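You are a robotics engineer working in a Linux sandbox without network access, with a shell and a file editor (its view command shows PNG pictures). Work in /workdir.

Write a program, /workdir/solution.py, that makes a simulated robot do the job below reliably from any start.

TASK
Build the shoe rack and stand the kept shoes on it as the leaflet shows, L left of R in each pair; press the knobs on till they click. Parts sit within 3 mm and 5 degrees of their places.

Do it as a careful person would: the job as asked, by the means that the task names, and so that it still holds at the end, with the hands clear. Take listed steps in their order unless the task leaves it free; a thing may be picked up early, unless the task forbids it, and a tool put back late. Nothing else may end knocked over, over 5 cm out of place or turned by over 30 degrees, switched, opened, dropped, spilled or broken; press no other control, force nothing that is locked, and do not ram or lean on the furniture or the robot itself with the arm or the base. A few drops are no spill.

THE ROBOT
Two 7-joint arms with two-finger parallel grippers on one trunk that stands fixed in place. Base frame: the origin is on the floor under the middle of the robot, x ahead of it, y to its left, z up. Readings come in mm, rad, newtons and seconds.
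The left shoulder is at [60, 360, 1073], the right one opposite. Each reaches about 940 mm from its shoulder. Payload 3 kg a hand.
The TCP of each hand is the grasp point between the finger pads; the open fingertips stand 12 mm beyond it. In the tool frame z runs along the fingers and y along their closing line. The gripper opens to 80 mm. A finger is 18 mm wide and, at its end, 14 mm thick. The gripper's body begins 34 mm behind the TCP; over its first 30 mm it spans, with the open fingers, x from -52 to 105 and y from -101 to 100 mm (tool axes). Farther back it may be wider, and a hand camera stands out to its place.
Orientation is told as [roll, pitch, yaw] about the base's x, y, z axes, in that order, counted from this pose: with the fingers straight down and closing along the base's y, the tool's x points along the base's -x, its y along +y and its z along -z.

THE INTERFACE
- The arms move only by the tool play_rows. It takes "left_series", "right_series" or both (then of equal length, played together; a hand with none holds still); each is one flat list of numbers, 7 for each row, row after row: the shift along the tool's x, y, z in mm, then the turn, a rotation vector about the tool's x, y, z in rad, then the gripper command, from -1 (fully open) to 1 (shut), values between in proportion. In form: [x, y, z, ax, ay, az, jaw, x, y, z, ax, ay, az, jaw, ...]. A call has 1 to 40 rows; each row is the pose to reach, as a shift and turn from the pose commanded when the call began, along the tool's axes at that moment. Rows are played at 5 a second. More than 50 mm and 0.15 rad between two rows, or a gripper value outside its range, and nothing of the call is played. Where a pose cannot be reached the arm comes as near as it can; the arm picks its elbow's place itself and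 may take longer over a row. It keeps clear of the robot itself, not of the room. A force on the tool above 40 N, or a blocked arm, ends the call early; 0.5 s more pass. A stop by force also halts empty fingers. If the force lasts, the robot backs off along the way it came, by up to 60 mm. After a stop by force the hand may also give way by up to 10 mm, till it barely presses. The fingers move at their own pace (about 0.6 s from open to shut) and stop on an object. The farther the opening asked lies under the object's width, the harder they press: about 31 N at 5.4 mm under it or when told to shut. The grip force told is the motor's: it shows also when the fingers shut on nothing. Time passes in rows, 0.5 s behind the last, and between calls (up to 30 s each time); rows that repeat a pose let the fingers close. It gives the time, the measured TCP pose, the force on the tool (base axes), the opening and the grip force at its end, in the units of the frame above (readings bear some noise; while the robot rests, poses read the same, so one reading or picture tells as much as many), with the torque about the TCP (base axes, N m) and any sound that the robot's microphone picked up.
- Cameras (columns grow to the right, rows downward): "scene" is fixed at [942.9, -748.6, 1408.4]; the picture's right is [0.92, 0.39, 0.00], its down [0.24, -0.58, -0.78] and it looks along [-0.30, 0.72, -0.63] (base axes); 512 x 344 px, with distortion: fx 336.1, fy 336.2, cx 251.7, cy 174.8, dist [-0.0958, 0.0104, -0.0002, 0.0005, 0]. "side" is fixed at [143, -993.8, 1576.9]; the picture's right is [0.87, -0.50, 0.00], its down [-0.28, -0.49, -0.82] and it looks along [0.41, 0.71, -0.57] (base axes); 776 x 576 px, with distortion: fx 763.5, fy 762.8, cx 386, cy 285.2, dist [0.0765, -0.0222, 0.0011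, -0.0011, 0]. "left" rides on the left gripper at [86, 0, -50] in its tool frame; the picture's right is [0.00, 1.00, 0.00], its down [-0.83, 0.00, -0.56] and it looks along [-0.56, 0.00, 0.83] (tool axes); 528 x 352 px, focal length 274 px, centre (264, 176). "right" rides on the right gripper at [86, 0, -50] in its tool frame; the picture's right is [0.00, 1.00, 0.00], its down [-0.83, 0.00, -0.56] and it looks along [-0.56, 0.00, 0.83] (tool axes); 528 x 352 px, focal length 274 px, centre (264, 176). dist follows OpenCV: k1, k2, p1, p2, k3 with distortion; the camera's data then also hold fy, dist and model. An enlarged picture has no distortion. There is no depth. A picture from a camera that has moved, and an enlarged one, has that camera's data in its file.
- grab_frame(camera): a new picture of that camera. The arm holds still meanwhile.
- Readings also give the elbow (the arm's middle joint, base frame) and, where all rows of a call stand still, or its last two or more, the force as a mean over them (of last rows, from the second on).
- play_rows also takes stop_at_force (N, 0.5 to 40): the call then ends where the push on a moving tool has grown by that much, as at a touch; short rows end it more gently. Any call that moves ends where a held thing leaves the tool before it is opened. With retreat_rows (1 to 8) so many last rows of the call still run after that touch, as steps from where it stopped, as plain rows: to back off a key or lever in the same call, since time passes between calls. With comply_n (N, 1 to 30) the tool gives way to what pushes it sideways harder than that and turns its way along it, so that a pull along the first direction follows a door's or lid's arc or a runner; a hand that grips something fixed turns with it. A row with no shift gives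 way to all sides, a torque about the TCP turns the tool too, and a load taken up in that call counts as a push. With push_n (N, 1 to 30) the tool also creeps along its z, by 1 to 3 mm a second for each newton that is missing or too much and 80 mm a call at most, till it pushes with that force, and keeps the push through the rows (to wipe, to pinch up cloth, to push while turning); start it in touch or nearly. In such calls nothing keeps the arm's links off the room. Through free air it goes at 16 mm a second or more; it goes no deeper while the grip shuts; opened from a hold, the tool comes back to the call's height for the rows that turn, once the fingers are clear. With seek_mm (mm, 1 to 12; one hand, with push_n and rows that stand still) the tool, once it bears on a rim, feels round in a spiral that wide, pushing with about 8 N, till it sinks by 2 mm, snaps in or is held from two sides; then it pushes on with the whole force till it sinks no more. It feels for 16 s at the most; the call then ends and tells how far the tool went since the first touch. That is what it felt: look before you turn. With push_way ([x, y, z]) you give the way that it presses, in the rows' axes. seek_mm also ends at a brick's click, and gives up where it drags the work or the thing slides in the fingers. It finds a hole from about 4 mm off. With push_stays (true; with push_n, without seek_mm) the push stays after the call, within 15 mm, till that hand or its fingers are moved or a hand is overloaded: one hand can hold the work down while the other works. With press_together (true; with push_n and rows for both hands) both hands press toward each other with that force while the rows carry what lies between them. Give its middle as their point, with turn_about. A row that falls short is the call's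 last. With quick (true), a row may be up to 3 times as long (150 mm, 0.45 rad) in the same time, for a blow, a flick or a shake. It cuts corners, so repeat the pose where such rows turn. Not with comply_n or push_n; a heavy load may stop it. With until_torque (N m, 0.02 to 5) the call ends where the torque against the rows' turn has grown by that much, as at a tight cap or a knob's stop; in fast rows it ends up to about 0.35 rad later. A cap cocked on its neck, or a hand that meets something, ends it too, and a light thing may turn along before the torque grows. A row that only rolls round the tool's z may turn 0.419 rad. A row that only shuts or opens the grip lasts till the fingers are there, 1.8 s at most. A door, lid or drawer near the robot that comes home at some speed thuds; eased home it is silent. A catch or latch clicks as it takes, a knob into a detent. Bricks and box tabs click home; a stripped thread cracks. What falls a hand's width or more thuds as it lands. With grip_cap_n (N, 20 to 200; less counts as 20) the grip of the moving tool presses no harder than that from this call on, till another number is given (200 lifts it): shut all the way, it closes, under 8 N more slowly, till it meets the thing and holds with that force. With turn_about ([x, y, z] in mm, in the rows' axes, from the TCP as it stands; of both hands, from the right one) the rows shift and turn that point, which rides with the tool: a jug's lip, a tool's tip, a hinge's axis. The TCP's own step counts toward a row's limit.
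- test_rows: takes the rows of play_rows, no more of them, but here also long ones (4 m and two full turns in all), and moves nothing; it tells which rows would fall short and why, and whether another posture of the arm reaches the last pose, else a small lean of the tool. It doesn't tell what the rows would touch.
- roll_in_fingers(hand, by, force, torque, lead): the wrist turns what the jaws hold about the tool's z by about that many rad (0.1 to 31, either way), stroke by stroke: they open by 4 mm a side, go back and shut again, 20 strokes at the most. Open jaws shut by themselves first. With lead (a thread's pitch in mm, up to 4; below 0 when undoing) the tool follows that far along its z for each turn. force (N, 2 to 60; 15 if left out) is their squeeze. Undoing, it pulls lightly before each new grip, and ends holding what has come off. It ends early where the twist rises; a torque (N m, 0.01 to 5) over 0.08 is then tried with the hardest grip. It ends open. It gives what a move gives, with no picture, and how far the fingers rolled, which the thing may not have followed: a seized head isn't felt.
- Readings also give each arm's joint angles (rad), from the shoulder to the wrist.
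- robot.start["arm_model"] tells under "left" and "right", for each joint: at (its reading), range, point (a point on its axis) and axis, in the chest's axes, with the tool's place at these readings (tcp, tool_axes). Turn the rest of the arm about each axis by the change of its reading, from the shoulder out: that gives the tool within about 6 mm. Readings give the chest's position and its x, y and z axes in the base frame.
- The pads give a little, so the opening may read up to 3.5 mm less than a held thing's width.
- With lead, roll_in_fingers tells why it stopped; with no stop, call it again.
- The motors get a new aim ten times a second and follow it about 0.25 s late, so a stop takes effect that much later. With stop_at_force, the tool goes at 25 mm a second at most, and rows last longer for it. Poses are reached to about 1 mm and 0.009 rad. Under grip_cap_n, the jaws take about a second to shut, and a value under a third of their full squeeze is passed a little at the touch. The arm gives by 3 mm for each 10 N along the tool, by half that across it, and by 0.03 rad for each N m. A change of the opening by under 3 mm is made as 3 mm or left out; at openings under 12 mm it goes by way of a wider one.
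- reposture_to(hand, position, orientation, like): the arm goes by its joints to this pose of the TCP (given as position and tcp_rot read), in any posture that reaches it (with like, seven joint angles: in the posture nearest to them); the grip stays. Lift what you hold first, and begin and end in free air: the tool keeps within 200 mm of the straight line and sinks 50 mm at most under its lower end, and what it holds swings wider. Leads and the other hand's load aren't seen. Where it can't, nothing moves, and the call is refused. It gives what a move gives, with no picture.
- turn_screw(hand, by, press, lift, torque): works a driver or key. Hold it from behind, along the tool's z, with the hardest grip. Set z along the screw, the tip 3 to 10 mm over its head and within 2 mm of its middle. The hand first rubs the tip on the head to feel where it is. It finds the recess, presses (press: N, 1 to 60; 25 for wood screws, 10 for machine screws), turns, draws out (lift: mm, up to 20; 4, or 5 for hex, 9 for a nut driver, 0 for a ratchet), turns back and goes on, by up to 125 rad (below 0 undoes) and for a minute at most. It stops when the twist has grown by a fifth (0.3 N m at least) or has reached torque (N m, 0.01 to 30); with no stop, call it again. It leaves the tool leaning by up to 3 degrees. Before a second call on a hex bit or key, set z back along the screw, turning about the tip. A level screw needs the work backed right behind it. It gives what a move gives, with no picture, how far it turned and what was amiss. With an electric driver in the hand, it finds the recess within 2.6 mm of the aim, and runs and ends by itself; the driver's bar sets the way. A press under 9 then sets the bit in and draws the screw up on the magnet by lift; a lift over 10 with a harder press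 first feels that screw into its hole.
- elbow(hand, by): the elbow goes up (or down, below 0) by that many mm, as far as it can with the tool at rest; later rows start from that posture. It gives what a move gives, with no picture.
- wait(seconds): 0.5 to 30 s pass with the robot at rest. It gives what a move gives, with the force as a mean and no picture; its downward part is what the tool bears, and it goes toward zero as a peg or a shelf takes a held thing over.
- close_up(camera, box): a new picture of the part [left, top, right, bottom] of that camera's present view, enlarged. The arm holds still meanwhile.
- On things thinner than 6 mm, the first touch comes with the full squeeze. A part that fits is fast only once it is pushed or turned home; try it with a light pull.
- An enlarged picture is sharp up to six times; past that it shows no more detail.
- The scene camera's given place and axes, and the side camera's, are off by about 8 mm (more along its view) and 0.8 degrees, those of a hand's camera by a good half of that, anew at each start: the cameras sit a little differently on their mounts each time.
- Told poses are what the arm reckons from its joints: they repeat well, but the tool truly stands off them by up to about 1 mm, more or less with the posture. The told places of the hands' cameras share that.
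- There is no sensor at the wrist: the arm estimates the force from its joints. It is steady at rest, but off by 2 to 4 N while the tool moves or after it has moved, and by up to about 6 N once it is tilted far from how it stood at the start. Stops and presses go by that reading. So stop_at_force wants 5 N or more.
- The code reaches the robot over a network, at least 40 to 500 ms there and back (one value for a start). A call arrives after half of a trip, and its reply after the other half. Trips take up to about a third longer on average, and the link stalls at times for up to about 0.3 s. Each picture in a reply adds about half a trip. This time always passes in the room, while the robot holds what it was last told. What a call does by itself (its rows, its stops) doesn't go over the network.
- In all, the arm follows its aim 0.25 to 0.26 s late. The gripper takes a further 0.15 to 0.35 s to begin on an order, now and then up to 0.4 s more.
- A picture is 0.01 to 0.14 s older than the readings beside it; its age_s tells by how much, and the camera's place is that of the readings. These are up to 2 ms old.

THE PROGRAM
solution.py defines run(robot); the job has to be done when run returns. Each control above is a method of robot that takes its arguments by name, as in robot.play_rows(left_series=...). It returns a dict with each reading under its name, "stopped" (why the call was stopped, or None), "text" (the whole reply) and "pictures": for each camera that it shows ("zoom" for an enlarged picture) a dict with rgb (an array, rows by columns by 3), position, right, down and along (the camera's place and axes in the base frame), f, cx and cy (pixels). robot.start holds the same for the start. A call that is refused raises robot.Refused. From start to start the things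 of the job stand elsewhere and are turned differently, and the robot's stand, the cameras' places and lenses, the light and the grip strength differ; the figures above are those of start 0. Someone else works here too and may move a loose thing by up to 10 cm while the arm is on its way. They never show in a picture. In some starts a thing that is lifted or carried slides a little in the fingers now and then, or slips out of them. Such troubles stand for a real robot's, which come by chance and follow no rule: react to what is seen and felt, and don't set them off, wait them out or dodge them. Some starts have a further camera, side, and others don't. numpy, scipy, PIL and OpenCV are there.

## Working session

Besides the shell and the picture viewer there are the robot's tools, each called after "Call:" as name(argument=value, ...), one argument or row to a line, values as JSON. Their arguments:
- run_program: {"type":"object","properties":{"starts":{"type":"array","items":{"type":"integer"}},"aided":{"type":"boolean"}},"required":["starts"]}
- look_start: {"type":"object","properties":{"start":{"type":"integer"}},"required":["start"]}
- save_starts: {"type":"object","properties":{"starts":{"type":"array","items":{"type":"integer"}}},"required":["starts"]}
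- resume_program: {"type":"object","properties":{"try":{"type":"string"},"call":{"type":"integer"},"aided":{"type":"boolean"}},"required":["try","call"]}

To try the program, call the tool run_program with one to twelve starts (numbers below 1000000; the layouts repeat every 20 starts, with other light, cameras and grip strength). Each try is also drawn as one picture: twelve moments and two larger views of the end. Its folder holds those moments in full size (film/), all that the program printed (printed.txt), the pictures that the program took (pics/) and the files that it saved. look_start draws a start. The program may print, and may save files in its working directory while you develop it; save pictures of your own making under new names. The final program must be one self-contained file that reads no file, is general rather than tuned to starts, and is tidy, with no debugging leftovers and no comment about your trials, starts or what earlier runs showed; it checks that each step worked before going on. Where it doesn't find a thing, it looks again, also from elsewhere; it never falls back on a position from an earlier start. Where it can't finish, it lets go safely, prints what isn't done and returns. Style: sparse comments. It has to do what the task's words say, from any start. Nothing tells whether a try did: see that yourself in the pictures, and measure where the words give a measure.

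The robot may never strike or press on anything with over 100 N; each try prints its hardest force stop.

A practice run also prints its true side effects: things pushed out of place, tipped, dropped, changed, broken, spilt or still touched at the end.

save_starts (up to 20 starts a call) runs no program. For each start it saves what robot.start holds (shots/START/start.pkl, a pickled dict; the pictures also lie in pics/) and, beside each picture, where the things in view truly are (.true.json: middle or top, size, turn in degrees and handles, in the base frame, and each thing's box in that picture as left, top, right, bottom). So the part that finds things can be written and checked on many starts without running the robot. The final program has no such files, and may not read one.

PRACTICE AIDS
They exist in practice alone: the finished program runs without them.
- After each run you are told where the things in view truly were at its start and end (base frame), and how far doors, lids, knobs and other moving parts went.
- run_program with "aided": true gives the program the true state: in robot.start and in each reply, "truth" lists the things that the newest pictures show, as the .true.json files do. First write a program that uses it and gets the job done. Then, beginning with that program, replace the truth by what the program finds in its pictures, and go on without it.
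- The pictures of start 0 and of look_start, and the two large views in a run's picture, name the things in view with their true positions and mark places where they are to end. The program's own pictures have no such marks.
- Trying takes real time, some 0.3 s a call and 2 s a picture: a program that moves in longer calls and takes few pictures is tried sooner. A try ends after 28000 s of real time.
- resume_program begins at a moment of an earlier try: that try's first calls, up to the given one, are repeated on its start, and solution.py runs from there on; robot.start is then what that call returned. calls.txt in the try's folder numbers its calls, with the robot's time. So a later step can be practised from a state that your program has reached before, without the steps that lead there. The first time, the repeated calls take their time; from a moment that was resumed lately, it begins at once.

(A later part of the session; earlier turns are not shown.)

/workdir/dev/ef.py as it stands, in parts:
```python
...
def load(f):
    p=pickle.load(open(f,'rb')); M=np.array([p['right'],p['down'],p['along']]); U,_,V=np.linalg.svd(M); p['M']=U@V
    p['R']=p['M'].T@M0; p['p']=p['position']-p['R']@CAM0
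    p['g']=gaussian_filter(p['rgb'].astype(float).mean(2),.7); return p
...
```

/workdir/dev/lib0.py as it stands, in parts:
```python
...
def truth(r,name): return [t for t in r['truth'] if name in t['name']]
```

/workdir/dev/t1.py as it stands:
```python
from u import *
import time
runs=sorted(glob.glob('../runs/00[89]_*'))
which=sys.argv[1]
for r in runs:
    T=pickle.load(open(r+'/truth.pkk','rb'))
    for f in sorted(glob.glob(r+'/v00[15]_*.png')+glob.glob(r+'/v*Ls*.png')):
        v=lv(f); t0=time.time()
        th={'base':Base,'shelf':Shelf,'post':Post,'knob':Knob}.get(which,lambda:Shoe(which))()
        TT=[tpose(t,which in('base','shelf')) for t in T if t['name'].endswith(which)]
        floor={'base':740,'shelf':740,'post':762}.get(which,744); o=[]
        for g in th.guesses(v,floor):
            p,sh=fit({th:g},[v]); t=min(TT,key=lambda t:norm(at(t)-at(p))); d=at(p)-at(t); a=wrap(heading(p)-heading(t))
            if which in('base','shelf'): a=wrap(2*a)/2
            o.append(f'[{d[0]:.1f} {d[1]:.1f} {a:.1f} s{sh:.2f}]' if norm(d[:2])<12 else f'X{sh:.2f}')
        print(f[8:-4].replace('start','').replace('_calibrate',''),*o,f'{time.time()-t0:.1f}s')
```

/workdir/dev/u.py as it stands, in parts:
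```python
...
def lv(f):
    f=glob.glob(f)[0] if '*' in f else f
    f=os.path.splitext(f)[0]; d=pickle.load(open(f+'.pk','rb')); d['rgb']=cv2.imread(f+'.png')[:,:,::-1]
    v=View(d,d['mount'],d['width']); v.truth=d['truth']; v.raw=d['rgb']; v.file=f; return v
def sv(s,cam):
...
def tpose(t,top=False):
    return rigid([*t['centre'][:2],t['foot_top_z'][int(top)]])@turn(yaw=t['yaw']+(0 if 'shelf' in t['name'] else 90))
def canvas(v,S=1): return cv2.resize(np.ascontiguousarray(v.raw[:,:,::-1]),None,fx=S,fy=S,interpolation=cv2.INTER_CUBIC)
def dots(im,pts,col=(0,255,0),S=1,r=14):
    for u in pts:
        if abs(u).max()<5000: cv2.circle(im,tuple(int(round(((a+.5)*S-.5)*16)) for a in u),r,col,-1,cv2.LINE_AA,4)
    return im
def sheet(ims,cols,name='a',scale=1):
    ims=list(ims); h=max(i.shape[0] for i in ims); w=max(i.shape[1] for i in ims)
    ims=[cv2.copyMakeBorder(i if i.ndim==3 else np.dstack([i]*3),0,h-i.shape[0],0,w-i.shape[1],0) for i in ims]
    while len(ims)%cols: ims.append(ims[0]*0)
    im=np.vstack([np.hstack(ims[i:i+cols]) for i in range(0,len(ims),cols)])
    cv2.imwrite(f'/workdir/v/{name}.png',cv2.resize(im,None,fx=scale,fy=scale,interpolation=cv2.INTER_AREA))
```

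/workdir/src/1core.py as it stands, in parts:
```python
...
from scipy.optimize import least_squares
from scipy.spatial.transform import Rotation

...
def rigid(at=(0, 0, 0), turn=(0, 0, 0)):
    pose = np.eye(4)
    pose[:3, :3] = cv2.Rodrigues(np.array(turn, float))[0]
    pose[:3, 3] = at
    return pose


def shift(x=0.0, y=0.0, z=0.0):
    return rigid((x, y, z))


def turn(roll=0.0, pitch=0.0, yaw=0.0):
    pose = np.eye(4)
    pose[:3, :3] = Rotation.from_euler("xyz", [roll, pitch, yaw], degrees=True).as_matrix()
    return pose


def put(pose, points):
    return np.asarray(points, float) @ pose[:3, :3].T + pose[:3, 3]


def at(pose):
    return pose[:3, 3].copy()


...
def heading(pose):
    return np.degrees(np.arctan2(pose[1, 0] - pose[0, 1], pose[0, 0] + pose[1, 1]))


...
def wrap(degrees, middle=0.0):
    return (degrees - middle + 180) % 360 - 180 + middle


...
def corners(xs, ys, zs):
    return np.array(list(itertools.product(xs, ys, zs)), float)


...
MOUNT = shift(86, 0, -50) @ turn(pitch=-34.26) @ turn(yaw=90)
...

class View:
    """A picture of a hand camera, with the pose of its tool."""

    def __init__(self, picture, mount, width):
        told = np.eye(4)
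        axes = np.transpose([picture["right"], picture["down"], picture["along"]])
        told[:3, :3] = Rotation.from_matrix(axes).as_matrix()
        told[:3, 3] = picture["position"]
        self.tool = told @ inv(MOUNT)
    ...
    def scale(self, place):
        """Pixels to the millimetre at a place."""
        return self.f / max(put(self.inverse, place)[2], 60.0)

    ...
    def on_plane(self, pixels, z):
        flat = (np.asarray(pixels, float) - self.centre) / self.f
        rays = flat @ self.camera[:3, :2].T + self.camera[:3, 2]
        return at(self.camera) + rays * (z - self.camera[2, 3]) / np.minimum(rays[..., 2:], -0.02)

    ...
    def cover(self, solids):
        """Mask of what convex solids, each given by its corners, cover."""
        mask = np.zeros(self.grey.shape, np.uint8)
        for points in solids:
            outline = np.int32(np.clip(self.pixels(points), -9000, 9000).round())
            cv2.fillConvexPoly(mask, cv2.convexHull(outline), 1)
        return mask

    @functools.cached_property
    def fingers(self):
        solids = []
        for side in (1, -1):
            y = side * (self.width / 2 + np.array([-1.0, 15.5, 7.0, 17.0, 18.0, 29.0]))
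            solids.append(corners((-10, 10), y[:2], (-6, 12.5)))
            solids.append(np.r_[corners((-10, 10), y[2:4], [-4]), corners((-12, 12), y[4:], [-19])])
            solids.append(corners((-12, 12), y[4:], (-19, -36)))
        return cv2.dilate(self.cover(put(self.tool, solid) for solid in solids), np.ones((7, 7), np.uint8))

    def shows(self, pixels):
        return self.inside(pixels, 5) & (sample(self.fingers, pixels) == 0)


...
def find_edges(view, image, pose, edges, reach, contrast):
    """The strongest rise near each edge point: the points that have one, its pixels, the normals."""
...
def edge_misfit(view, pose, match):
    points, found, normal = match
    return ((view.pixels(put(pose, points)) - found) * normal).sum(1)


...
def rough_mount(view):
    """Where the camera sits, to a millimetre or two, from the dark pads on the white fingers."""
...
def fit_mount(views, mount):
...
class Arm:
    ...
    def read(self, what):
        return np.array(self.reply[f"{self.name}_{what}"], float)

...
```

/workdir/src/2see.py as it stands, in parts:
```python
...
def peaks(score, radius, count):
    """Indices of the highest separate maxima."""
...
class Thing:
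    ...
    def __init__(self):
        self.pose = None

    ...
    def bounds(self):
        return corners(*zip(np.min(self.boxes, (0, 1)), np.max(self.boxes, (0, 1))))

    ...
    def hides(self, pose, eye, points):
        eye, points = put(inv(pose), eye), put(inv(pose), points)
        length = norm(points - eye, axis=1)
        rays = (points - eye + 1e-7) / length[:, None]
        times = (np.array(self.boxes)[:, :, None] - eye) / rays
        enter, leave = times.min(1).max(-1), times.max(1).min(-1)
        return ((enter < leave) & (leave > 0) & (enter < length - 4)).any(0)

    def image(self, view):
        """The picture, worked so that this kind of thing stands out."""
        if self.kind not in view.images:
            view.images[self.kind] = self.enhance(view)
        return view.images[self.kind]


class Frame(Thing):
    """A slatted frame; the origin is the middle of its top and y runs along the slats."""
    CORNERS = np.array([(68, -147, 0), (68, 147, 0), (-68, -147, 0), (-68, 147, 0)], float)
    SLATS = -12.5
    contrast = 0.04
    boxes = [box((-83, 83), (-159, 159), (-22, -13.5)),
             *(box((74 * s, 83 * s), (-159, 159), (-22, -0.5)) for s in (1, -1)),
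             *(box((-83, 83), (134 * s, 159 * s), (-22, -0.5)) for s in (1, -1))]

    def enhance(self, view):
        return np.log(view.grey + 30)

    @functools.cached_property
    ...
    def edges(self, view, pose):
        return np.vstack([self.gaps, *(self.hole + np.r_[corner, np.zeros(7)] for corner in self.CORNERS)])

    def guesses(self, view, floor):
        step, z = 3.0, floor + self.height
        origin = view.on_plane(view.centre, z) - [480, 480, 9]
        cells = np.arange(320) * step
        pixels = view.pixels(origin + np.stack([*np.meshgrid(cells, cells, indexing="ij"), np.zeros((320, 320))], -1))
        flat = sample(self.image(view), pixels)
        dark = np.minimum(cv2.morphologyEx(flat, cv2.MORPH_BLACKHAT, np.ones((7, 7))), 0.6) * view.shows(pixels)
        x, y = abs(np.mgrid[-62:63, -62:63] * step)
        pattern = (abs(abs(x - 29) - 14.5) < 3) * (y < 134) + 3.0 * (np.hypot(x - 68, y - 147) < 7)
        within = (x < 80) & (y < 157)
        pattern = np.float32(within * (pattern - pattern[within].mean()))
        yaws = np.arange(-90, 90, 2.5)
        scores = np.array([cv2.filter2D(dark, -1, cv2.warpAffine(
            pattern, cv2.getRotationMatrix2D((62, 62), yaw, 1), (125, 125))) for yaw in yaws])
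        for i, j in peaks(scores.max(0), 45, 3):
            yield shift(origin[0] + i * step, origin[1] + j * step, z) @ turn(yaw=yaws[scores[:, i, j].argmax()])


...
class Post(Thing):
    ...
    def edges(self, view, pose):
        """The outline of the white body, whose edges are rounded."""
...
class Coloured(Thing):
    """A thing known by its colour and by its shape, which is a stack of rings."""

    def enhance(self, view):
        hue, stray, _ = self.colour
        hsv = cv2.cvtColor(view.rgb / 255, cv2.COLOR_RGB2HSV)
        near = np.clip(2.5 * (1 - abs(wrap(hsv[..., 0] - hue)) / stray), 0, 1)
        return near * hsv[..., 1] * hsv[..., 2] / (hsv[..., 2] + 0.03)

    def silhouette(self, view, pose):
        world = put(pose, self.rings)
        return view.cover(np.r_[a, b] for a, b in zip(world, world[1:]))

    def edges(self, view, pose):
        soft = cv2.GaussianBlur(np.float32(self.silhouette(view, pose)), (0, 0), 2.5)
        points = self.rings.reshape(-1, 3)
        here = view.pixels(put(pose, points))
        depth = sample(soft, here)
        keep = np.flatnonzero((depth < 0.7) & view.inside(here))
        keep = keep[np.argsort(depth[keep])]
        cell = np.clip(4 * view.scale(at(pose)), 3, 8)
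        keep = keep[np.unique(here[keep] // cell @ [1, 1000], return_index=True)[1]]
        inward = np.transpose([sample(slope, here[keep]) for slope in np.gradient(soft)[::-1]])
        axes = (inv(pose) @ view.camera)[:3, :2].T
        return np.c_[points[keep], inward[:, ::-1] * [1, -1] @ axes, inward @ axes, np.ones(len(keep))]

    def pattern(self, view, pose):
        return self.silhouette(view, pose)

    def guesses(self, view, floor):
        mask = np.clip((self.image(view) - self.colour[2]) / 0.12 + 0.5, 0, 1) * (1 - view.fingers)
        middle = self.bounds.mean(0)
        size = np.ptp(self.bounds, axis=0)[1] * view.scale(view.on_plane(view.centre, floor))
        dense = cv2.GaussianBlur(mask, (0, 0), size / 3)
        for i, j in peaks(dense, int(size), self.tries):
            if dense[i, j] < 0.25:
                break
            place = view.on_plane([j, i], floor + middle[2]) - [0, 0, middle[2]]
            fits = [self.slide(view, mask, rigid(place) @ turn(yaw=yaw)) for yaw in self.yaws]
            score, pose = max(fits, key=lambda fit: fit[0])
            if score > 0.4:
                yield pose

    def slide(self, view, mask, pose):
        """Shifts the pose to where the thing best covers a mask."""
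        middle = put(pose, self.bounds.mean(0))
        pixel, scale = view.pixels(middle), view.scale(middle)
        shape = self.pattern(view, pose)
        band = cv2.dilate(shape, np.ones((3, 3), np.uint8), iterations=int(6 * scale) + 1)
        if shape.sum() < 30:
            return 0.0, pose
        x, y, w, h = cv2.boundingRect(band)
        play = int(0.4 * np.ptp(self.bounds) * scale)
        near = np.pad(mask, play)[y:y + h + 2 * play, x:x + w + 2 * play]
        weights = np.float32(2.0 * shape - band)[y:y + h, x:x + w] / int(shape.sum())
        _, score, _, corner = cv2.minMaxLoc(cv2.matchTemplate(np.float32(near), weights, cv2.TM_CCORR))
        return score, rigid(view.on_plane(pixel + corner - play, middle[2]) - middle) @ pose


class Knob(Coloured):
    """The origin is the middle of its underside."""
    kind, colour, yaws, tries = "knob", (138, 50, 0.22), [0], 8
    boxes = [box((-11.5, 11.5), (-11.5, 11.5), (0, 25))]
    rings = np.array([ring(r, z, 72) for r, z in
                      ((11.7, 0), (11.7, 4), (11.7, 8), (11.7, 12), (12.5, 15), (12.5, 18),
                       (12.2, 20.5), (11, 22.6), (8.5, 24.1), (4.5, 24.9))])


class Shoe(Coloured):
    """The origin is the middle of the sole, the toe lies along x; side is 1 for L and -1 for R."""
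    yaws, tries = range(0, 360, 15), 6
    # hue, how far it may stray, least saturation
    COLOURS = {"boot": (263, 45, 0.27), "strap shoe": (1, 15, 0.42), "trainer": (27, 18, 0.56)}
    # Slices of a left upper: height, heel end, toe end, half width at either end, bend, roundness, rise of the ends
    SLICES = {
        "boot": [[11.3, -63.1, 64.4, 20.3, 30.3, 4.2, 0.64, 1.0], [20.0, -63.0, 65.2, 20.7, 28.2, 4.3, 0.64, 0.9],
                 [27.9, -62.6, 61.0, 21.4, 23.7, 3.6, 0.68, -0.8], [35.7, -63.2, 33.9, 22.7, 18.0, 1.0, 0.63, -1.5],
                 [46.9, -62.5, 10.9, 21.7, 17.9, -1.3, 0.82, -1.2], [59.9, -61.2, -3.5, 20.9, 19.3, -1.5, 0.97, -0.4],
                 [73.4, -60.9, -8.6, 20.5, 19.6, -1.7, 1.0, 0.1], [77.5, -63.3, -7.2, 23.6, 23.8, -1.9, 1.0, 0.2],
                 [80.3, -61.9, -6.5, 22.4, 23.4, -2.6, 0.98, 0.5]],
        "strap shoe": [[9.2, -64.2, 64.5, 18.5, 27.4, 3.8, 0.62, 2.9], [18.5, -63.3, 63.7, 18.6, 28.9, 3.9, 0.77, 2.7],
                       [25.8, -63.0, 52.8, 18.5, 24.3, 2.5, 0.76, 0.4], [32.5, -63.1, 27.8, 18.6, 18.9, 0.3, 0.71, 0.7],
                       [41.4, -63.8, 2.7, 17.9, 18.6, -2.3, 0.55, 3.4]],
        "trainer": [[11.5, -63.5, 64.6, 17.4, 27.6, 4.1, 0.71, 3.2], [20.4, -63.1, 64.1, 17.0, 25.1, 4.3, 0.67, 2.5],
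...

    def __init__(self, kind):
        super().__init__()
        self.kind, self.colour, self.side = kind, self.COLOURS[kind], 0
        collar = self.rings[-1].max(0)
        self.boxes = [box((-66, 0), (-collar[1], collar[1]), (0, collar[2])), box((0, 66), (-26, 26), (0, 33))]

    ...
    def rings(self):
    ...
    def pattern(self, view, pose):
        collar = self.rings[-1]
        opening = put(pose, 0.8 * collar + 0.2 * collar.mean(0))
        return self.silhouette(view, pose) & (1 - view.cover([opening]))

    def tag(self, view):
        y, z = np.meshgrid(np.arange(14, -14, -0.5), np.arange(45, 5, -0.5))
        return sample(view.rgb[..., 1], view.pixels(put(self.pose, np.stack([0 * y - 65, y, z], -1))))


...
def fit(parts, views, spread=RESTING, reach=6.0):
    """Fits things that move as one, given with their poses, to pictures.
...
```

```bash
cd /workdir && python - <<'E'
s=open('dev/u.py').read()
s=s.replace("""    v=View(d,d['mount'],d['width']); v.truth""","""    if f.endswith(('v001_calibrate','v005_calibrate')):
        for g in sorted(glob.glob(os.path.dirname(f)+'/v*.pk'))[8:]:
            e=pickle.load(open(g,'rb'))
            if ('v001' in f)==('Ls' in g or e.get('arm')=='left'): d['mount']=e['mount']; break
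        else: d['mount']=rough_mount(View(d,MOUNT,79.9))
    v=View(d,d['mount'],d['width']); v.d=d; v.truth""")
open('dev/u.py','w').write(s)
s=open('src/2see.py').read()
s=s.replace("contrast = 0.04","contrast = 0.06")
s=s.replace("""        for i, j in peaks(scores.max(0), 45, 3):
            yield""","""        for i, j in peaks(scores.max(0), 45, 3):
            print(round(scores[:, i, j].max()),end=' ')
            yield""")
open('src/2see.py','w').write(s)
E
cd dev; (python t1.py base > /tmp/a; python t1.py knob > /tmp/c; python t1.py boot >/tmp/d) & python t1.py 'strap shoe' > /tmp/e;python t1.py trainer >/tmp/f;  wait; cat /tmp/a; grep -v Ls2 /tmp/c; for f in d e f; do grep -E 'X|v005' /tmp/$f; echo; done
```

```text
201 170 115 008_3/v001 [-5.3 -0.9 -0.9 s0.88] X0.71 X0.33 0.7s
222 100 92 008_3/v005 [-1.5 1.3 -0.6 s0.88] X0.29 X0.48 0.9s
256 163 122 008_5/v001 [1.4 -2.0 -0.1 s0.91] X0.70 X0.26 0.7s
236 120 110 008_5/v005 [0.2 1.3 -0.5 s0.91] X0.35 X0.23 0.5s
176 161 117 009_20/v001 X0.66 X0.60 X0.42 0.4s
172 114 97 009_20/v005 [1.1 6.2 0.4 s0.97] X0.23 X0.34 0.5s
245 146 126 009_20/v009_Ls1 [-0.2 -1.6 0.4 s0.95] X0.65 X0.38 0.5s
199 158 104 009_20/v010_Ls2 X0.62 X0.72 X0.34 0.4s
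185 156 97 009_22/v001 [-3.1 -1.3 -0.2 s0.85] X0.70 X0.35 0.5s
224 104 100 009_22/v005 [1.8 2.2 -0.0 s0.87] X0.53 X0.19 0.5s
272 120 115 009_22/v009_Ls1 [-2.5 -1.6 -0.3 s0.88] X0.35 X0.38 0.5s
221 151 116 009_22/v010_Ls2 X0.57 [-2.3 -1.9 -0.2 s0.75] X0.32 0.5s
230 187 120 009_29/v001 [1.5 -1.1 -0.1 s0.97] X0.63 X0.39 0.5s
212 113 109 009_29/v005 [8.0 -4.9 -1.0 s0.90] X0.28 X0.41 0.5s
222 192 121 009_29/v009_Ls1 [1.1 -0.4 -0.2 s0.97] X0.58 X0.41 0.4s
222 182 111 009_29/v010_Ls2 [1.7 -3.6 -0.2 s0.81] X0.62 X0.37 0.4s
218 200 116 009_31/v001 X0.60 [-2.2 -0.9 0.4 s0.89] X0.39 0.5s
263 131 112 009_31/v005 X0.82 X0.33 X0.32 0.5s
244 133 109 009_31/v009_Ls1 [-2.1 -2.1 0.4 s0.82] X0.63 X0.38 0.5s
199 161 105 009_31/v010_Ls2 X0.59 [-1.6 2.2 0.5 s0.84] X0.22 0.5s
236 223 123 009_37/v001 [-0.6 -0.3 -0.3 s1.00] X0.60 X0.36 0.5s
206 106 105 009_37/v005 [2.3 4.2 -0.5 s0.85] X0.47 X0.24 0.4s
234 188 123 009_37/v009_Ls1 [-1.1 -0.3 -0.3 s0.93] X0.45 X0.28 0.5s
235 147 115 009_37/v010_Ls2 X0.50 [-0.0 0.2 -0.3 s0.82] X0.33 0.5s
206 189 100 009_39/v001 [-2.4 -2.0 0.1 s0.93] X0.65 X0.34 0.4s
184 91 82 009_39/v005 [3.7 4.0 -0.2 s0.77] X0.40 X0.26 0.5s
254 131 112 009_39/v009_Ls1 [-0.8 -2.5 0.2 s0.92] X0.55 X0.36 0.5s
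226 160 105 009_39/v010_Ls2 X0.53 [-2.3 -0.7 0.2 s0.90] X0.24 0.5s
008_3/v001 [-3.9 0.4 177.6 s0.92] [-3.8 -0.3 171.3 s0.94] [-2.6 0.9 -155.0 s0.87] [-6.3 2.3 172.0 s0.00] [-3.9 0.4 169.5 s0.86] [-3.7 -0.2 171.1 s0.89] [-2.6 0.7 168.1 s0.93] 0.4s
008_3/v005 [0.1 1.6 169.4 s0.94] [-1.0 1.0 169.0 s0.97] [-0.5 1.4 174.6 s0.96] [-0.1 0.5 171.4 s0.96] [0.1 1.5 156.9 s1.00] 0.3s
008_5/v001 [1.3 -2.9 -150.7 s0.80] [0.7 -2.9 179.2 s0.77] [1.7 -1.8 -162.1 s0.67] [0.5 -2.6 -175.9 s0.62] 0.2s
008_5/v005 [0.3 1.2 -176.5 s0.94] [-0.2 0.8 -178.9 s0.94] [0.6 1.0 -178.2 s0.97] [-0.8 -3.7 -178.0 s0.00] [0.2 1.1 177.5 s0.94] 0.2s
009_20/v001 [0.5 -0.2 -179.0 s0.97] [0.2 -0.5 -172.3 s0.93] [-0.2 0.6 -176.6 s0.96] [0.8 0.0 -174.8 s1.00] 0.2s
009_20/v005 [1.3 6.0 -176.2 s0.97] [0.7 6.1 -175.2 s0.96] [1.3 5.2 -170.1 s0.93] [1.4 5.1 165.7 s1.00] 0.2s
009_20/v009_Ls1 [0.9 -0.8 -177.0 s1.00] [1.1 -1.0 172.3 s1.00] 0.1s
009_22/v001 [-1.6 -0.2 -143.4 s1.00] [-1.6 -0.2 -173.3 s0.94] [-1.8 -0.1 -157.1 s0.92] [-1.7 -0.3 -160.0 s0.97] 0.2s
009_22/v005 [0.9 4.0 172.7 s1.00] [0.9 3.5 177.5 s1.00] [0.9 3.0 177.6 s1.00] [1.0 2.3 174.7 s0.96] [0.9 4.0 -177.5 s1.00] 0.2s
009_22/v009_Ls1 [-1.3 0.1 -179.9 s1.00] [-1.5 -0.4 -178.5 s0.94] [-1.5 -0.5 178.4 s1.00] [-1.4 -0.1 179.9 s0.94] 0.1s
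009_29/v001 [2.8 -1.5 -169.0 s1.00] [2.0 -1.3 178.7 s1.00] [1.5 -1.1 -167.4 s0.97] [1.9 -1.0 -174.0 s1.00] 0.1s
009_29/v005 X0.97 [10.0 -5.4 -171.3 s0.97] [9.7 -4.7 -158.8 s0.97] [9.6 -3.7 176.5 s0.97] X0.97 [9.7 -5.4 -176.9 s0.94] 0.2s
009_29/v009_Ls1 [2.1 -0.3 179.2 s0.95] X0.00 [2.0 -0.3 179.9 s1.00] 0.1s
009_31/v001 [-1.2 -0.1 -176.1 s0.92] [-0.6 -0.6 -175.1 s0.92] [-0.6 -0.4 173.8 s0.97] [-1.1 -0.4 -175.6 s0.89] [-0.7 -0.5 177.5 s0.97] [-1.1 -0.4 -145.2 s0.92] [-0.6 -0.4 178.9 s0.97] 0.3s
009_31/v005 X1.00 [-6.4 -9.1 146.5 s1.00] [-7.0 -8.4 168.2 s1.00] [-6.3 -7.9 177.3 s0.94] X0.86 X1.00 [-6.4 -9.1 151.8 s1.00] 0.2s
009_31/v009_Ls1 [-0.1 -0.4 -177.8 s1.00] [-0.8 -1.6 -178.2 s0.86] [-0.1 -0.3 -178.6 s1.00] 0.1s
009_37/v001 [0.1 0.1 177.0 s0.95] [-0.4 -0.5 168.2 s0.92] [-0.2 0.0 -173.5 s0.95] [-0.4 0.0 159.1 s0.95] [-0.4 -0.5 163.6 s1.00] [-0.4 -0.5 168.2 s0.92] [-0.2 -0.1 151.7 s1.00] 0.2s
009_37/v005 [5.3 3.7 -171.3 s0.94] [5.2 4.0 161.7 s0.92] [4.9 5.0 155.5 s0.91] [5.3 3.5 172.5 s0.94] [4.8 4.1 173.6 s1.00] [5.1 3.8 166.4 s1.00] [5.8 4.5 173.8 s0.86] 0.2s
009_37/v009_Ls1 [-0.2 0.0 163.5 s1.00] [-0.2 -1.0 176.2 s0.97] [-0.1 -0.0 165.2 s1.00] 0.1s
009_39/v001 [-1.3 -0.9 156.2 s0.75] [-0.9 -0.3 -161.3 s0.81] [-0.5 0.4 -162.5 s0.81] [-1.9 -0.6 -174.9 s0.82] [-1.3 -1.3 158.0 s0.71] 0.2s
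009_39/v005 [3.1 7.8 178.9 s0.69] [2.9 5.5 -159.6 s0.86] [1.4 3.8 -167.2 s0.84] [0.2 2.9 -178.8 s0.86] 0.2s
009_39/v009_Ls1 [0.4 -0.9 -173.8 s0.94] [-0.4 -1.8 -167.6 s1.00] [0.5 -0.9 -164.0 s0.97] 0.1s
008_3/v005 [-1.7 3.2 -3.0 s0.58] [1.1 -0.7 4.3 s0.55] X0.42 [1.2 -0.7 4.3 s0.59] X0.46 [-1.8 3.2 -2.8 s0.58] 0.8s
008_5/v005 [-0.3 0.8 -1.0 s0.56] [-2.3 1.1 -1.1 s0.52] [5.0 1.2 -8.0 s0.60] [-0.3 0.9 -1.0 s0.56] X0.20 [-0.3 0.8 -1.0 s0.56] 0.8s
009_20/v005 [2.2 5.0 -0.5 s0.53] [-7.9 4.2 -1.5 s0.55] [4.9 4.6 4.9 s0.60] [2.1 5.0 -0.5 s0.53] 0.5s
009_22/v005 [5.7 -3.3 -2.3 s0.40] [-7.9 -2.3 -2.2 s0.54] [7.5 -2.2 4.9 s0.51] [3.7 -3.5 -0.6 s0.42] 0.5s
009_29/v001 X0.20 X0.31 0.2s
009_29/v005 [5.6 -1.0 -0.5 s0.51] [0.4 1.6 -1.8 s0.48] [8.5 -1.9 3.2 s0.53] [1.3 1.5 -1.8 s0.48] 0.5s
009_31/v005 [-4.9 -7.8 2.4 s0.54] [-3.0 -9.4 -5.8 s0.66] X0.39 [-5.2 -7.8 2.1 s0.56] X0.25 X0.40 0.9s
009_37/v005 [6.0 6.7 5.0 s0.87] [1.9 11.8 -5.4 s0.79] [6.1 6.7 4.9 s0.87] X0.18 X0.31 X0.19 0.7s
009_39/v005 [3.2 -0.2 6.9 s0.50] X0.42 [3.4 -0.2 6.8 s0.49] 0.4s

008_3/v005 [-1.0 -0.1 -0.5 s0.63] [3.7 -1.3 4.8 s0.67] [-0.5 -0.6 -0.9 s0.63] 0.5s
008_5/v005 [-0.3 -0.2 -2.4 s0.62] [4.0 1.7 2.6 s0.68] [4.1 1.8 2.5 s0.67] 0.4s
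009_20/v005 [1.7 5.6 -1.7 s0.67] [1.7 5.6 0.5 s0.88] 0.3s
009_22/v005 [6.3 -2.0 2.2 s0.77] [-1.1 -2.8 -0.2 s0.56] [4.0 -2.8 -4.8 s0.66] 0.5s
009_29/v005 [5.5 -0.3 -2.1 s0.60] [6.3 -1.4 0.4 s0.81] 0.3s
009_31/v005 [-5.1 -9.5 -2.3 s0.68] [-4.1 -7.4 2.4 s0.60] [-5.1 -9.4 -2.0 s0.69] [-5.1 -9.4 -2.1 s0.70] 0.6s
009_37/v005 X0.85 [1.6 8.8 0.9 s0.60] [4.7 10.3 -4.0 s0.82] X0.37 0.6s
009_39/v005 [2.6 -2.3 -5.4 s0.57] [9.0 -1.9 0.5 s0.68] [2.2 -2.2 -5.1 s0.53] 0.3s
009_39/v010_Ls2 X0.63 0.1s

008_3/v005 [1.0 -1.1 -4.0 s0.68] [-9.5 0.3 -166.6 s0.53] [2.9 -1.8 5.6 s0.57] [0.5 -1.0 -3.7 s0.63] 0.5s
008_5/v005 [-2.0 -0.9 -0.9 s0.55] [-1.9 -0.9 -0.9 s0.54] 0.4s
009_20/v005 [1.4 4.1 -2.0 s0.72] [6.1 2.8 4.5 s0.66] 0.3s
009_22/v005 [-1.4 -5.1 0.1 s0.47] [5.2 -6.3 -4.5 s0.56] X0.65 0.3s
009_22/v010_Ls2 X0.00 0.1s
009_29/v005 0.2s
009_29/v010_Ls2 X0.43 X0.00 0.2s
009_31/v005 X0.47 X0.50 X0.50 [-3.0 -7.9 2.8 s0.62] [-2.9 -8.0 2.9 s0.62] X0.50 0.6s
009_31/v010_Ls2 X0.48 [2.2 7.3 -132.6 s0.22] 0.2s
009_37/v005 [4.8 10.8 -3.7 s0.84] 0.3s
009_39/v005 [-4.8 -3.3 0.9 s0.51] [-2.5 -10.1 -4.8 s0.41] [-4.7 -3.3 1.0 s0.55] [-4.6 -3.4 1.0 s0.54] 0.4s
009_39/v010_Ls2 X0.55 X0.00 0.2s
```

```bash
cd /workdir && cat > dev/fixm.py <<'E'
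from u import *
for r in sorted(glob.glob('../runs/00[89]_*')):
  for k in(1,5):
    f0=glob.glob(f'{r}/v{k:03d}*.pk')[0]; d0=pickle.load(open(f0,'rb')); m=rough_mount(View(dict(d0,rgb=cv2.imread(f0[:-2]+'png')[:,:,::-1]),MOUNT,d0['width'])); V=[]
    for j in(1,2,3):
        f=glob.glob(f'{r}/v{k+j:03d}*.pk')[0]; d=pickle.load(open(f,'rb')); d['rgb']=cv2.imread(f[:-2]+'png')[:,:,::-1]; V.append(View(d,m,d['width']))
    d0['mount']=fit_mount(V,m)[0]; pickle.dump(d0,open(f0,'wb'))
E
python - <<'E'
s=open('dev/u.py').read()
a=s.index("    if f.endswith(('v001"); b=s.index("    v=View(d,d['mount']")
open('dev/u.py','w').write(s[:a]+s[b:])
s=open('src/2see.py').read()
s=s.replace("""            print(round(scores[:, i, j].max()),end=' ')
""","")
a=s.index("        soft = cv2.GaussianBlur(np.float32(self.silh"); b=s.index("    def pattern(self")
s=s[:a]+'''        seen = put(view.inverse @ pose, self.rings)
        flat = seen[..., :2] / np.maximum(seen[..., 2:], 10)
        low, zoom = flat.min((0, 1)), 400 / np.ptp(flat, axis=(0, 1)).max()
        cells = (flat - low) * zoom
        mask = fill((401, 401), np.concatenate([cells[1:], cells[:-1]], 1))
        outline = max(cv2.findContours(mask, cv2.RETR_EXTERNAL, cv2.CHAIN_APPROX_NONE)[0], key=len)[:, 0]
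        along = (np.roll(outline, -6, 0) - np.roll(outline, 6, 0))[::12] / 12
        outline = outline[::12]
        depth = seen.reshape(-1, 3)[KDTree(cells.reshape(-1, 2)).query(outline)[1], 2:]
        back = inv(pose) @ view.camera
        ones = np.ones(len(outline))
        return np.c_[put(back, np.c_[outline / zoom + low, ones] * depth), along @ back[:3, :2].T,
                     along[:, ::-1] * [1, -1] @ back[:3, :2].T, ones]

'''+s[b:]
open('src/2see.py','w').write(s)
s=open('src/1core.py').read()
a=s.index("        mask = np.zeros(self.grey.shape, np.uint8)"); b=s.index("    @functools.cached_property\n    def fingers")
s=s[:a]+"        return fill(self.grey.shape, map(self.pixels, solids))\n\n"+s[b:]
s=s.replace('''class View:''','''def fill(shape, groups):
    """Mask of the convex hulls of groups of pixels."""
    mask = np.zeros(shape, np.uint8)
    for pixels in groups:
        cv2.fillConvexPoly(mask, cv2.convexHull(np.int32(np.clip(pixels, -9000, 9000).round())), 1)
    return mask


class View:''')
s=s.replace("from scipy.spatial.transform","from scipy.spatial import KDTree\nfrom scipy.spatial.transform")
open('src/1core.py','w').write(s)
E
cd dev; python fixm.py; cat > t2.py <<'E'
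from u import *
ims=[]
for r in sorted(glob.glob('../runs/00[89]_*')):
    v=lv(r+'/v005*.png'); ims.append(canvas(v)); ims.append(cv2.applyColorMap(np.uint8(np.clip(Shoe('trainer').image(v),0,1)*255),cv2.COLORMAP_JET))
sheet(ims,4,scale=.75)
E
python t2.py; python t1.py boot >/tmp/d & python t1.py 'strap shoe' > /tmp/e;python t1.py trainer >/tmp/f;  wait; for f in d e f; do grep -E 'X|v005' /tmp/$f; echo; done
```

```text
008_3/v005 [-2.5 3.5 -2.1 s0.54] [1.4 0.1 5.2 s0.63] X0.51 [1.5 0.1 5.4 s0.61] X0.43 [-2.5 3.4 -2.1 s0.55] 1.0s
008_5/v005 [-0.1 0.8 -0.9 s0.55] [-3.6 1.1 -0.6 s0.56] [4.4 0.5 -6.7 s0.53] [-0.2 0.7 -0.9 s0.55] X0.21 [-0.1 0.8 -0.9 s0.55] 0.7s
009_20/v005 [-1.2 0.4 -2.6 s0.51] [-8.4 -0.8 -1.2 s0.55] [1.8 -0.4 4.2 s0.56] [-1.6 0.4 -2.0 s0.51] 0.5s
009_22/v005 [-1.8 -0.1 -2.9 s0.54] [-8.6 -3.0 -1.2 s0.55] [2.2 -2.8 4.2 s0.57] [-2.1 -0.1 -2.5 s0.57] 0.4s
009_29/v001 X0.23 X0.21 0.2s
009_29/v005 [-2.3 -0.9 -2.0 s0.54] [-2.6 0.1 -0.8 s0.51] [-2.6 0.1 -0.8 s0.51] [2.0 -2.0 4.0 s0.47] 0.4s
009_31/v005 [-2.9 -0.0 2.2 s0.53] [-3.8 1.8 -2.2 s0.62] [-11.8 1.2 -165.2 s0.41] [-2.9 -0.0 2.2 s0.53] X0.26 [-11.9 1.3 -164.8 s0.41] 0.7s
009_37/v005 [2.9 -1.4 5.6 s0.73] [-0.8 0.5 -1.6 s0.60] [2.7 -1.3 5.5 s0.73] [-0.9 0.4 -1.7 s0.58] X0.33 [-11.9 -0.8 -164.3 s0.39] 0.8s
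009_39/v005 [-2.0 1.6 5.8 s0.57] X0.43 [-2.0 1.6 5.9 s0.55] 0.4s

008_3/v005 [-0.8 -0.2 -0.9 s0.70] [3.0 -1.0 4.1 s0.68] [-0.8 -0.1 -0.9 s0.70] 0.4s
008_5/v005 [-0.3 -0.1 -2.2 s0.62] [3.7 1.9 2.2 s0.61] [3.7 1.9 2.1 s0.68] 0.3s
009_20/v005 [-1.5 0.6 -1.4 s0.61] [-2.3 -0.2 0.4 s0.87] 0.2s
009_22/v005 [-0.5 -2.2 2.6 s0.84] [-2.3 -2.3 -1.5 s0.76] [-2.3 -2.3 -1.5 s0.76] 0.3s
009_29/v005 [-1.1 -0.7 -1.1 s0.55] [-0.1 -0.7 -0.5 s0.70] 0.3s
009_31/v005 [-3.7 0.4 -0.6 s0.75] [-1.7 -1.2 2.1 s0.66] [-3.8 0.3 -0.7 s0.76] [-3.7 0.4 -0.5 s0.76] 0.5s
009_37/v005 [1.4 1.4 -6.0 s0.82] [2.3 0.1 1.2 s0.51] [1.3 1.3 -5.3 s0.89] X0.40 0.5s
009_39/v005 [-4.4 0.5 -0.9 s0.66] [-0.8 1.5 1.2 s0.66] [-4.4 0.5 -1.0 s0.66] 0.3s
009_39/v010_Ls2 X0.63 0.1s

008_3/v005 [0.8 -1.1 -3.8 s0.65] [-9.0 0.1 -166.2 s0.52] [2.3 -0.8 3.8 s0.57] [-2.0 -0.0 -0.4 s0.59] 0.5s
008_5/v005 [-1.8 -1.0 -0.8 s0.57] [-2.0 -1.0 -0.8 s0.55] 0.4s
009_20/v005 [-1.6 -0.4 -2.4 s0.76] [-0.1 -1.4 3.3 s0.65] 0.2s
009_22/v005 [-0.5 -3.2 -2.8 s0.68] [2.5 -3.6 4.5 s0.68] 0.2s
009_22/v010_Ls2 X0.62 0.1s
009_29/v005 0.3s
009_29/v010_Ls2 X0.43 X0.20 0.2s
009_31/v005 [-4.0 -0.9 -1.5 s0.56] [-3.9 -0.8 -1.5 s0.55] [-3.9 -1.0 -1.7 s0.53] [-2.4 -0.6 2.1 s0.63] [-3.9 -1.0 -1.7 s0.54] 0.6s
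009_37/v005 [-0.7 -0.4 -170.4 s0.64] [4.4 -1.7 4.1 s0.53] 0.4s
009_39/v005 [-1.8 0.8 -1.3 s0.52] [-0.3 -0.2 3.5 s0.51] [-0.9 -0.0 -3.5 s0.60] [-4.7 1.2 0.3 s0.66] 0.4s
009_39/v010_Ls2 X0.54 X0.00 0.1s
```

View /workdir/v/a.png

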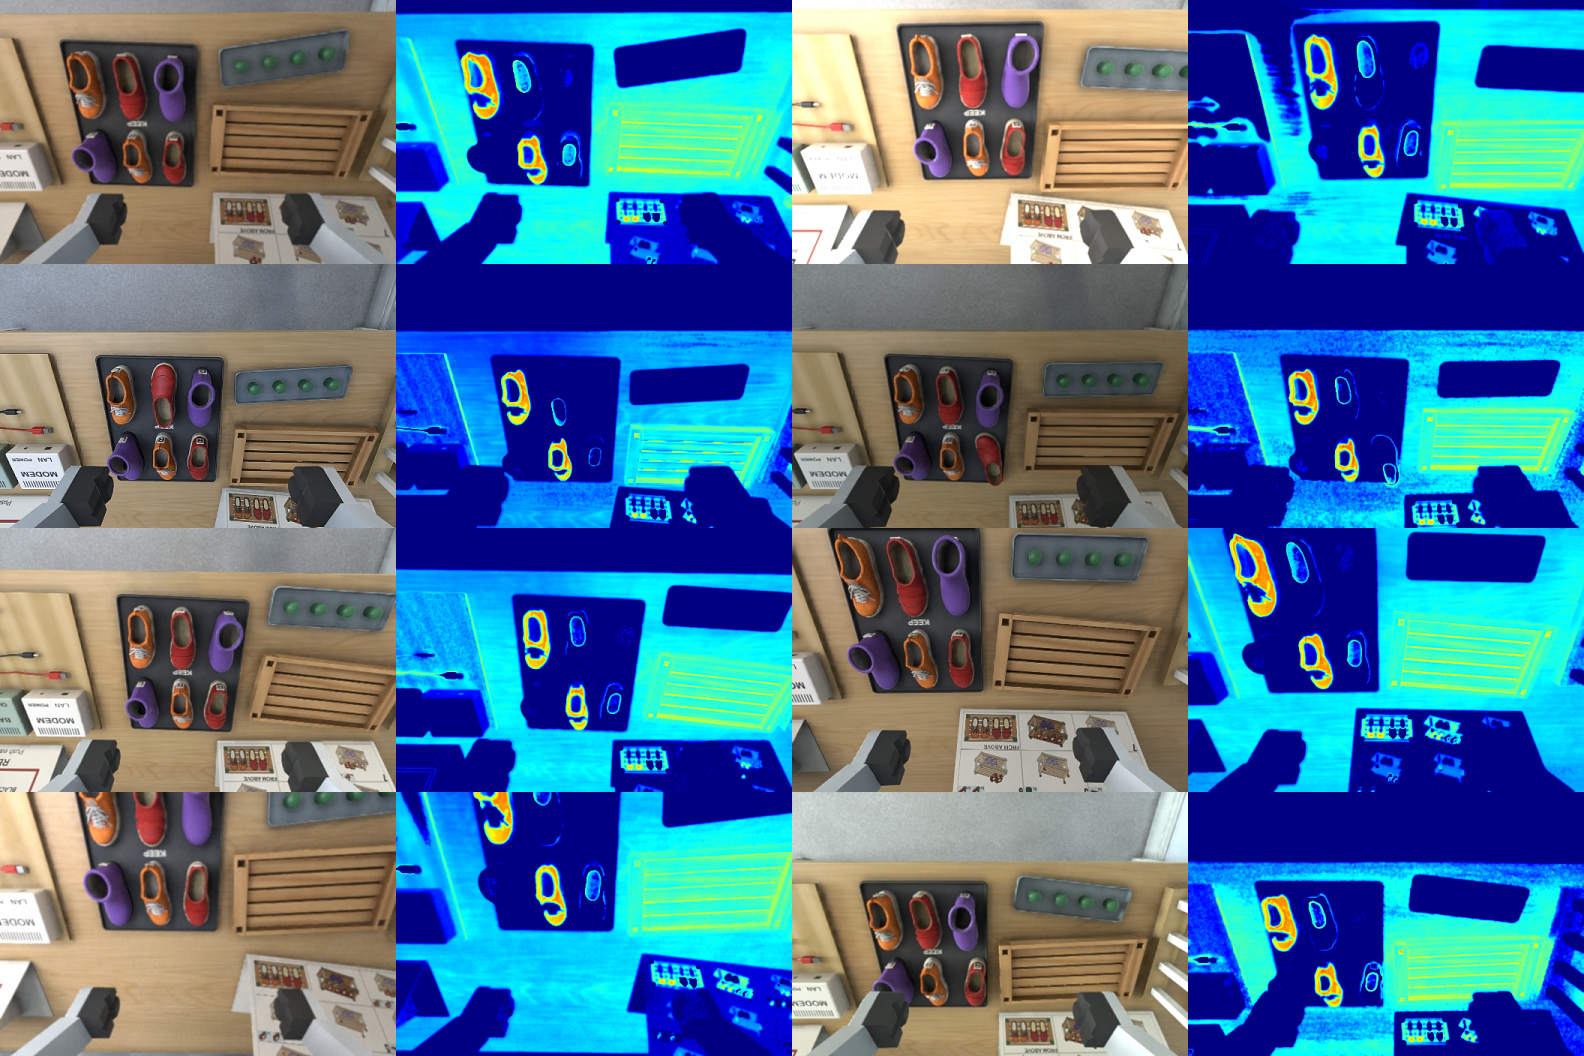

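```bash
cd /workdir && python - <<'E'
s=open('src/2see.py').read()
a=s.index("    def enhance(self, view):\n        hue, stray"); b=s.index("    def silhouette")
s=s[:a]+'''    # hue, how far it may stray, least saturation, and the mix of red, green and blue that shows the outline best
    COLOURS = {"boot": (263, 32, 0.28, (0.0, -1.1, 1.0)), "strap shoe": (1, 11, 0.42, (1.0, -1.4, 0.3)),
               "trainer": (26, 12, 0.56, (1.0, -1.2, 0.0)), "knob": (138, 35, 0.22, (-1.0, 2.0, -1.0))}

    def enhance(self, view):
        return view.rgb @ np.float32(self.COLOURS[self.kind][3]) / (cv2.GaussianBlur(view.grey, (0, 0), 8) + 40)

    def mask(self, view):
        hue, stray, least, _ = self.COLOURS[self.kind]
        h, s, v = cv2.split(cv2.cvtColor(view.rgb / 255, cv2.COLOR_RGB2HSV))
        strong = np.clip((s * v / (v + 0.02) - least) / 0.1 + 0.5, 0, 1)
        return np.float32(strong * (abs(wrap(h - hue)) < stray) * (1 - view.fingers))

'''+s[b:]
s=s.replace('''a stack of rings."""

    # hue''','''a stack of rings."""
    # hue''')
a=s.index("        mask = np.clip((self.image(view)"); b=s.index("    def slide")
s=s[:a]+'''        mask = self.mask(view)
        middle = self.bounds.mean(0)
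        size = np.ptp(self.bounds, axis=0)[1] * view.scale(view.on_plane(view.centre, floor))
        for _ in range(self.tries):
            _, density, _, pixel = cv2.minMaxLoc(cv2.GaussianBlur(mask, (0, 0), size / 3))
            if density < 0.25:
                break
            place = view.on_plane(pixel, floor + middle[2]) - [0, 0, middle[2]]
            fits = [self.slide(view, mask, rigid(place) @ turn(yaw=yaw)) for yaw in self.yaws]
            score, pose = self.slide(view, mask, max(fits, key=lambda fit: fit[0])[1])
            if score > 0.4:
                yield pose
                mask *= 1 - cv2.dilate(self.silhouette(view, pose), np.ones((5, 5), np.uint8))
            else:
                cv2.circle(mask, pixel, int(size / 2), 0, -1)

'''+s[b:]
s=s.replace('''kind, colour, yaws, tries = "knob", (138, 50, 0.22), [0], 8''','''kind, yaws, tries = "knob", [0], 8''')
a=s.index("    # hue, how far it may stray, least saturation\n"); b=s.index("    # Slices of a left")
s=s[:a]+s[b:]
s=s.replace("self.kind, self.colour, self.side = kind, self.COLOURS[kind], 0","self.kind, self.side = kind, side").replace("def __init__(self, kind):","def __init__(self, kind, side=0):")
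s=s.replace('''        opening = put(pose, 0.8 * collar + 0.2 * collar.mean(0))
        return self.silhouette(view, pose) & (1 - view.cover([opening]))''','''        bare = [0.8 * collar + 0.2 * collar.mean(0)]
        if self.kind == "trainer":
            bare.append(np.r_[corners([10], (-13, 13), [48]), corners([32], (-9, 9), [37])])
        return self.silhouette(view, pose) & (1 - view.cover(put(pose, points) for points in bare))''')
open('src/2see.py','w').write(s)
E
cat > dev/shape.py <<'E'
from u import *
kind=sys.argv[1]; idx={'boot':(0,1),'strap shoe':(2,3),'trainer':(4,5)}[kind]
D=[];P0=[]
for r in sorted(glob.glob('../runs/00[89]_*')):
    T=[t for t in pickle.load(open(f'{r}/truth.pkk','rb')) if 'toddler' in t['name']]
    SH=[(Shoe(t['name'][8:]),tpose(t)) for t in T]
    for i,side in zip(idx,(1,-1)):
        P0.append(tpose(T[i]))
        for f in sorted(glob.glob(f'{r}/v*shoe?_{i}.png')):
            D.append((lv(f),[s for j,s in enumerate(SH) if j!=i],len(P0)-1,side))
S0=np.array(Shoe.SLICES[kind],float); S=S0.copy(); m=len(P0); X=np.zeros((m,4)); n=S.size
def poses(X): return [p@rigid(x[:3],(0,0,np.radians(x[3]))) for p,x in zip(P0,X)]
TH={s:Shoe(kind,s) for s in(1,-1)}
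def rr(S): Shoe.SLICES[kind]=S; return {s:TH[s].rings.reshape(-1,3) for s in(1,-1)}
for it,reach in enumerate([8,6,5,4,4]):
    P=poses(X); M=[]; R=rr(S)
    for v,oth,k,side in D:
        e=TH[side].edges(v,P[k]); w=put(P[k],e[:,:3]); keep=v.shows(v.pixels(w))
        for o,p in oth: keep&=~o.hides(p,at(v.camera),w)
        pts,q,nn=find_edges(v,TH[side].image(v),P[k],e[keep],reach,.025)
        j=KDTree(R[side]).query(pts)[1]; M.append((j,pts-R[side][j],q,nn,v.scale(at(P[k]))))
    def raw(z):
        R=rr(z[:n].reshape(S0.shape)); P=poses(z[n:].reshape(m,4))
        return np.concatenate([edge_misfit(v,P[k],(R[side][a[0]]+a[1],a[2],a[3]))/a[4] for (v,im,k,side),a in zip(D,M)])
    def res(z):
        r=raw(z)/(reach/8); S=z[:n].reshape(S0.shape)
        return np.r_[np.sign(r)*np.sqrt(np.log1p(r*r))*.3,((S-S0)/[1.5,2,4,2,3,2,.1,2]).ravel(),(np.diff(S-S0,axis=0)/[2,1,5,1,3,1,.1,2]).ravel(),z[n:]/.5,z[n:].reshape(m,4).mean(0)/.03,(z[n:].reshape(m,4)*np.tile([[1],[-1]],(m//2,1))).mean(0)/.03]
    z=least_squares(res,np.r_[S.ravel(),X.ravel()],max_nfev=4,x_scale='jac').x; S=z[:n].reshape(S0.shape); X=z[n:].reshape(m,4)
print(kind,np.median(abs(raw(z))),X.std(0))
json.dump([[round(a,2 if j==6 else 1) for j,a in enumerate(r)] for r in S.tolist()],open(f'shape_{kind[0]}.json','w'))
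E
cat > dev/paste.py <<'E'
import json
s=open('/workdir/src/2see.py').read()
a=s.index("    SLICES = {"); b=s.index("    def __init__(self, kind")
t="    SLICES = {\n"
for k in('boot','strap shoe','trainer'):
    h=f'        "{k}": ['
    t+=h+(',\n'+' '*len(h)).join(str(tuple(r)) for r in json.load(open(f'/workdir/dev/shape_{k[0]}.json')))+'],\n'
open('/workdir/src/2see.py','w').write(s[:a]+t+'    }\n\n'+s[b:])
E
cat > dev/t3.py <<'E'
from u import *
ims=[];tags=[]
for r in sorted(glob.glob('../runs/009_*')):
    T=[t for t in pickle.load(open(f'{r}/truth.pkk','rb')) if 'toddler' in t['name']]
    SH={Shoe(t['name'][8:],1-2*(i%2)):tpose(t) for i,t in enumerate(T)}; o=[]
    for i,(s,p0) in enumerate(SH.items()):
        V=[lv(f) for f in sorted(glob.glob(f'{r}/v*shoe?_{i}.png'))]
        for v in V: v.scene=SH
        g=p0@shift(3,-3)@turn(yaw=3); p,sh=fit({s:g},V); s.side*=-1; _,sh2=fit({s:g},V); s.side*=-1; s.pose=p
        d=at(p)-at(p0); o.append(f'[{d[0]:.1f} {d[1]:.1f} {wrap(heading(p)-heading(p0)):.1f} s{sh:.2f}/{sh2:.2f}]')
        tags+= [cv2.resize(np.uint8(s.tag(v)),None,fx=2,fy=2) for v in V]
        if '37' in r:
          for v in V: e=s.edges(v,p); ims.append(dots(dots(canvas(v),v.pixels(put(p,e[:,:3])),r=20),find_edges(v,s.image(v),p,e,6,.025)[1],(0,255,255),r=20))
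    print(r[-2:],*o)
sheet(ims,4,scale=.75); sheet(tags,12,'b')
E
cd dev; export OMP_NUM_THREADS=1; (python shape.py boot) & (python shape.py 'strap shoe'; python shape.py trainer); wait; python paste.py; python t3.py
```

```text
strap shoe 0.5111631255969193 [0.34 0.37 0.39 0.11]
boot 0.4445750227119574 [0.28 0.29 0.42 0.17]
trainer 0.46890058034612375 [0.32 0.39 0.34 0.11]
20 [0.3 -1.3 -2.6 s0.88/0.57] [-0.1 0.1 0.1 s0.88/0.63] [-0.1 -0.4 -0.4 s0.82/0.44] [-0.3 -1.0 -0.4 s0.80/0.63] [0.3 0.4 -0.5 s0.75/0.55] [-0.0 -0.7 -0.0 s0.86/0.56]
22 [-0.3 -0.7 -1.7 s0.89/0.62] [-0.4 -1.0 0.2 s0.88/0.62] [-0.3 -0.5 -0.6 s0.80/0.59] [-1.1 -0.2 0.3 s0.86/0.51] [-0.5 -0.4 -0.7 s0.78/0.56] [0.4 -1.0 -0.0 s0.86/0.54]
29 [-0.2 -0.8 -1.7 s0.87/0.64] [-0.9 -0.1 0.5 s0.87/0.66] [-0.1 0.5 -0.3 s0.82/0.61] [-0.4 -0.9 -0.1 s0.78/0.59] [0.4 0.2 -0.3 s0.75/0.52] [0.1 -0.6 0.3 s0.86/0.59]
31 [-1.1 0.2 -1.2 s0.88/0.60] [-1.3 0.1 0.1 s0.91/0.63] [-2.1 0.3 -0.5 s0.75/0.61] [-1.2 -0.5 -0.6 s0.77/0.61] [-1.0 0.2 -0.7 s0.79/0.55] [-2.1 -0.7 -0.1 s0.84/0.58]
37 [0.0 -1.0 -1.6 s0.85/0.55] [0.9 -1.0 0.0 s0.88/0.63] [1.0 -0.4 -0.3 s0.74/0.53] [0.7 -1.6 -0.5 s0.82/0.61] [0.5 -0.6 -0.9 s0.81/0.52] [0.7 -1.4 -0.2 s0.80/0.57]
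39 [-1.5 0.8 -0.8 s0.91/0.63] [-1.6 0.6 0.2 s0.94/0.64] [-1.9 1.4 -0.3 s0.72/0.63] [-1.3 0.8 0.1 s0.83/0.64] [-1.2 1.1 -0.4 s0.78/0.52] [-1.3 0.5 0.1 s0.83/0.56]
```

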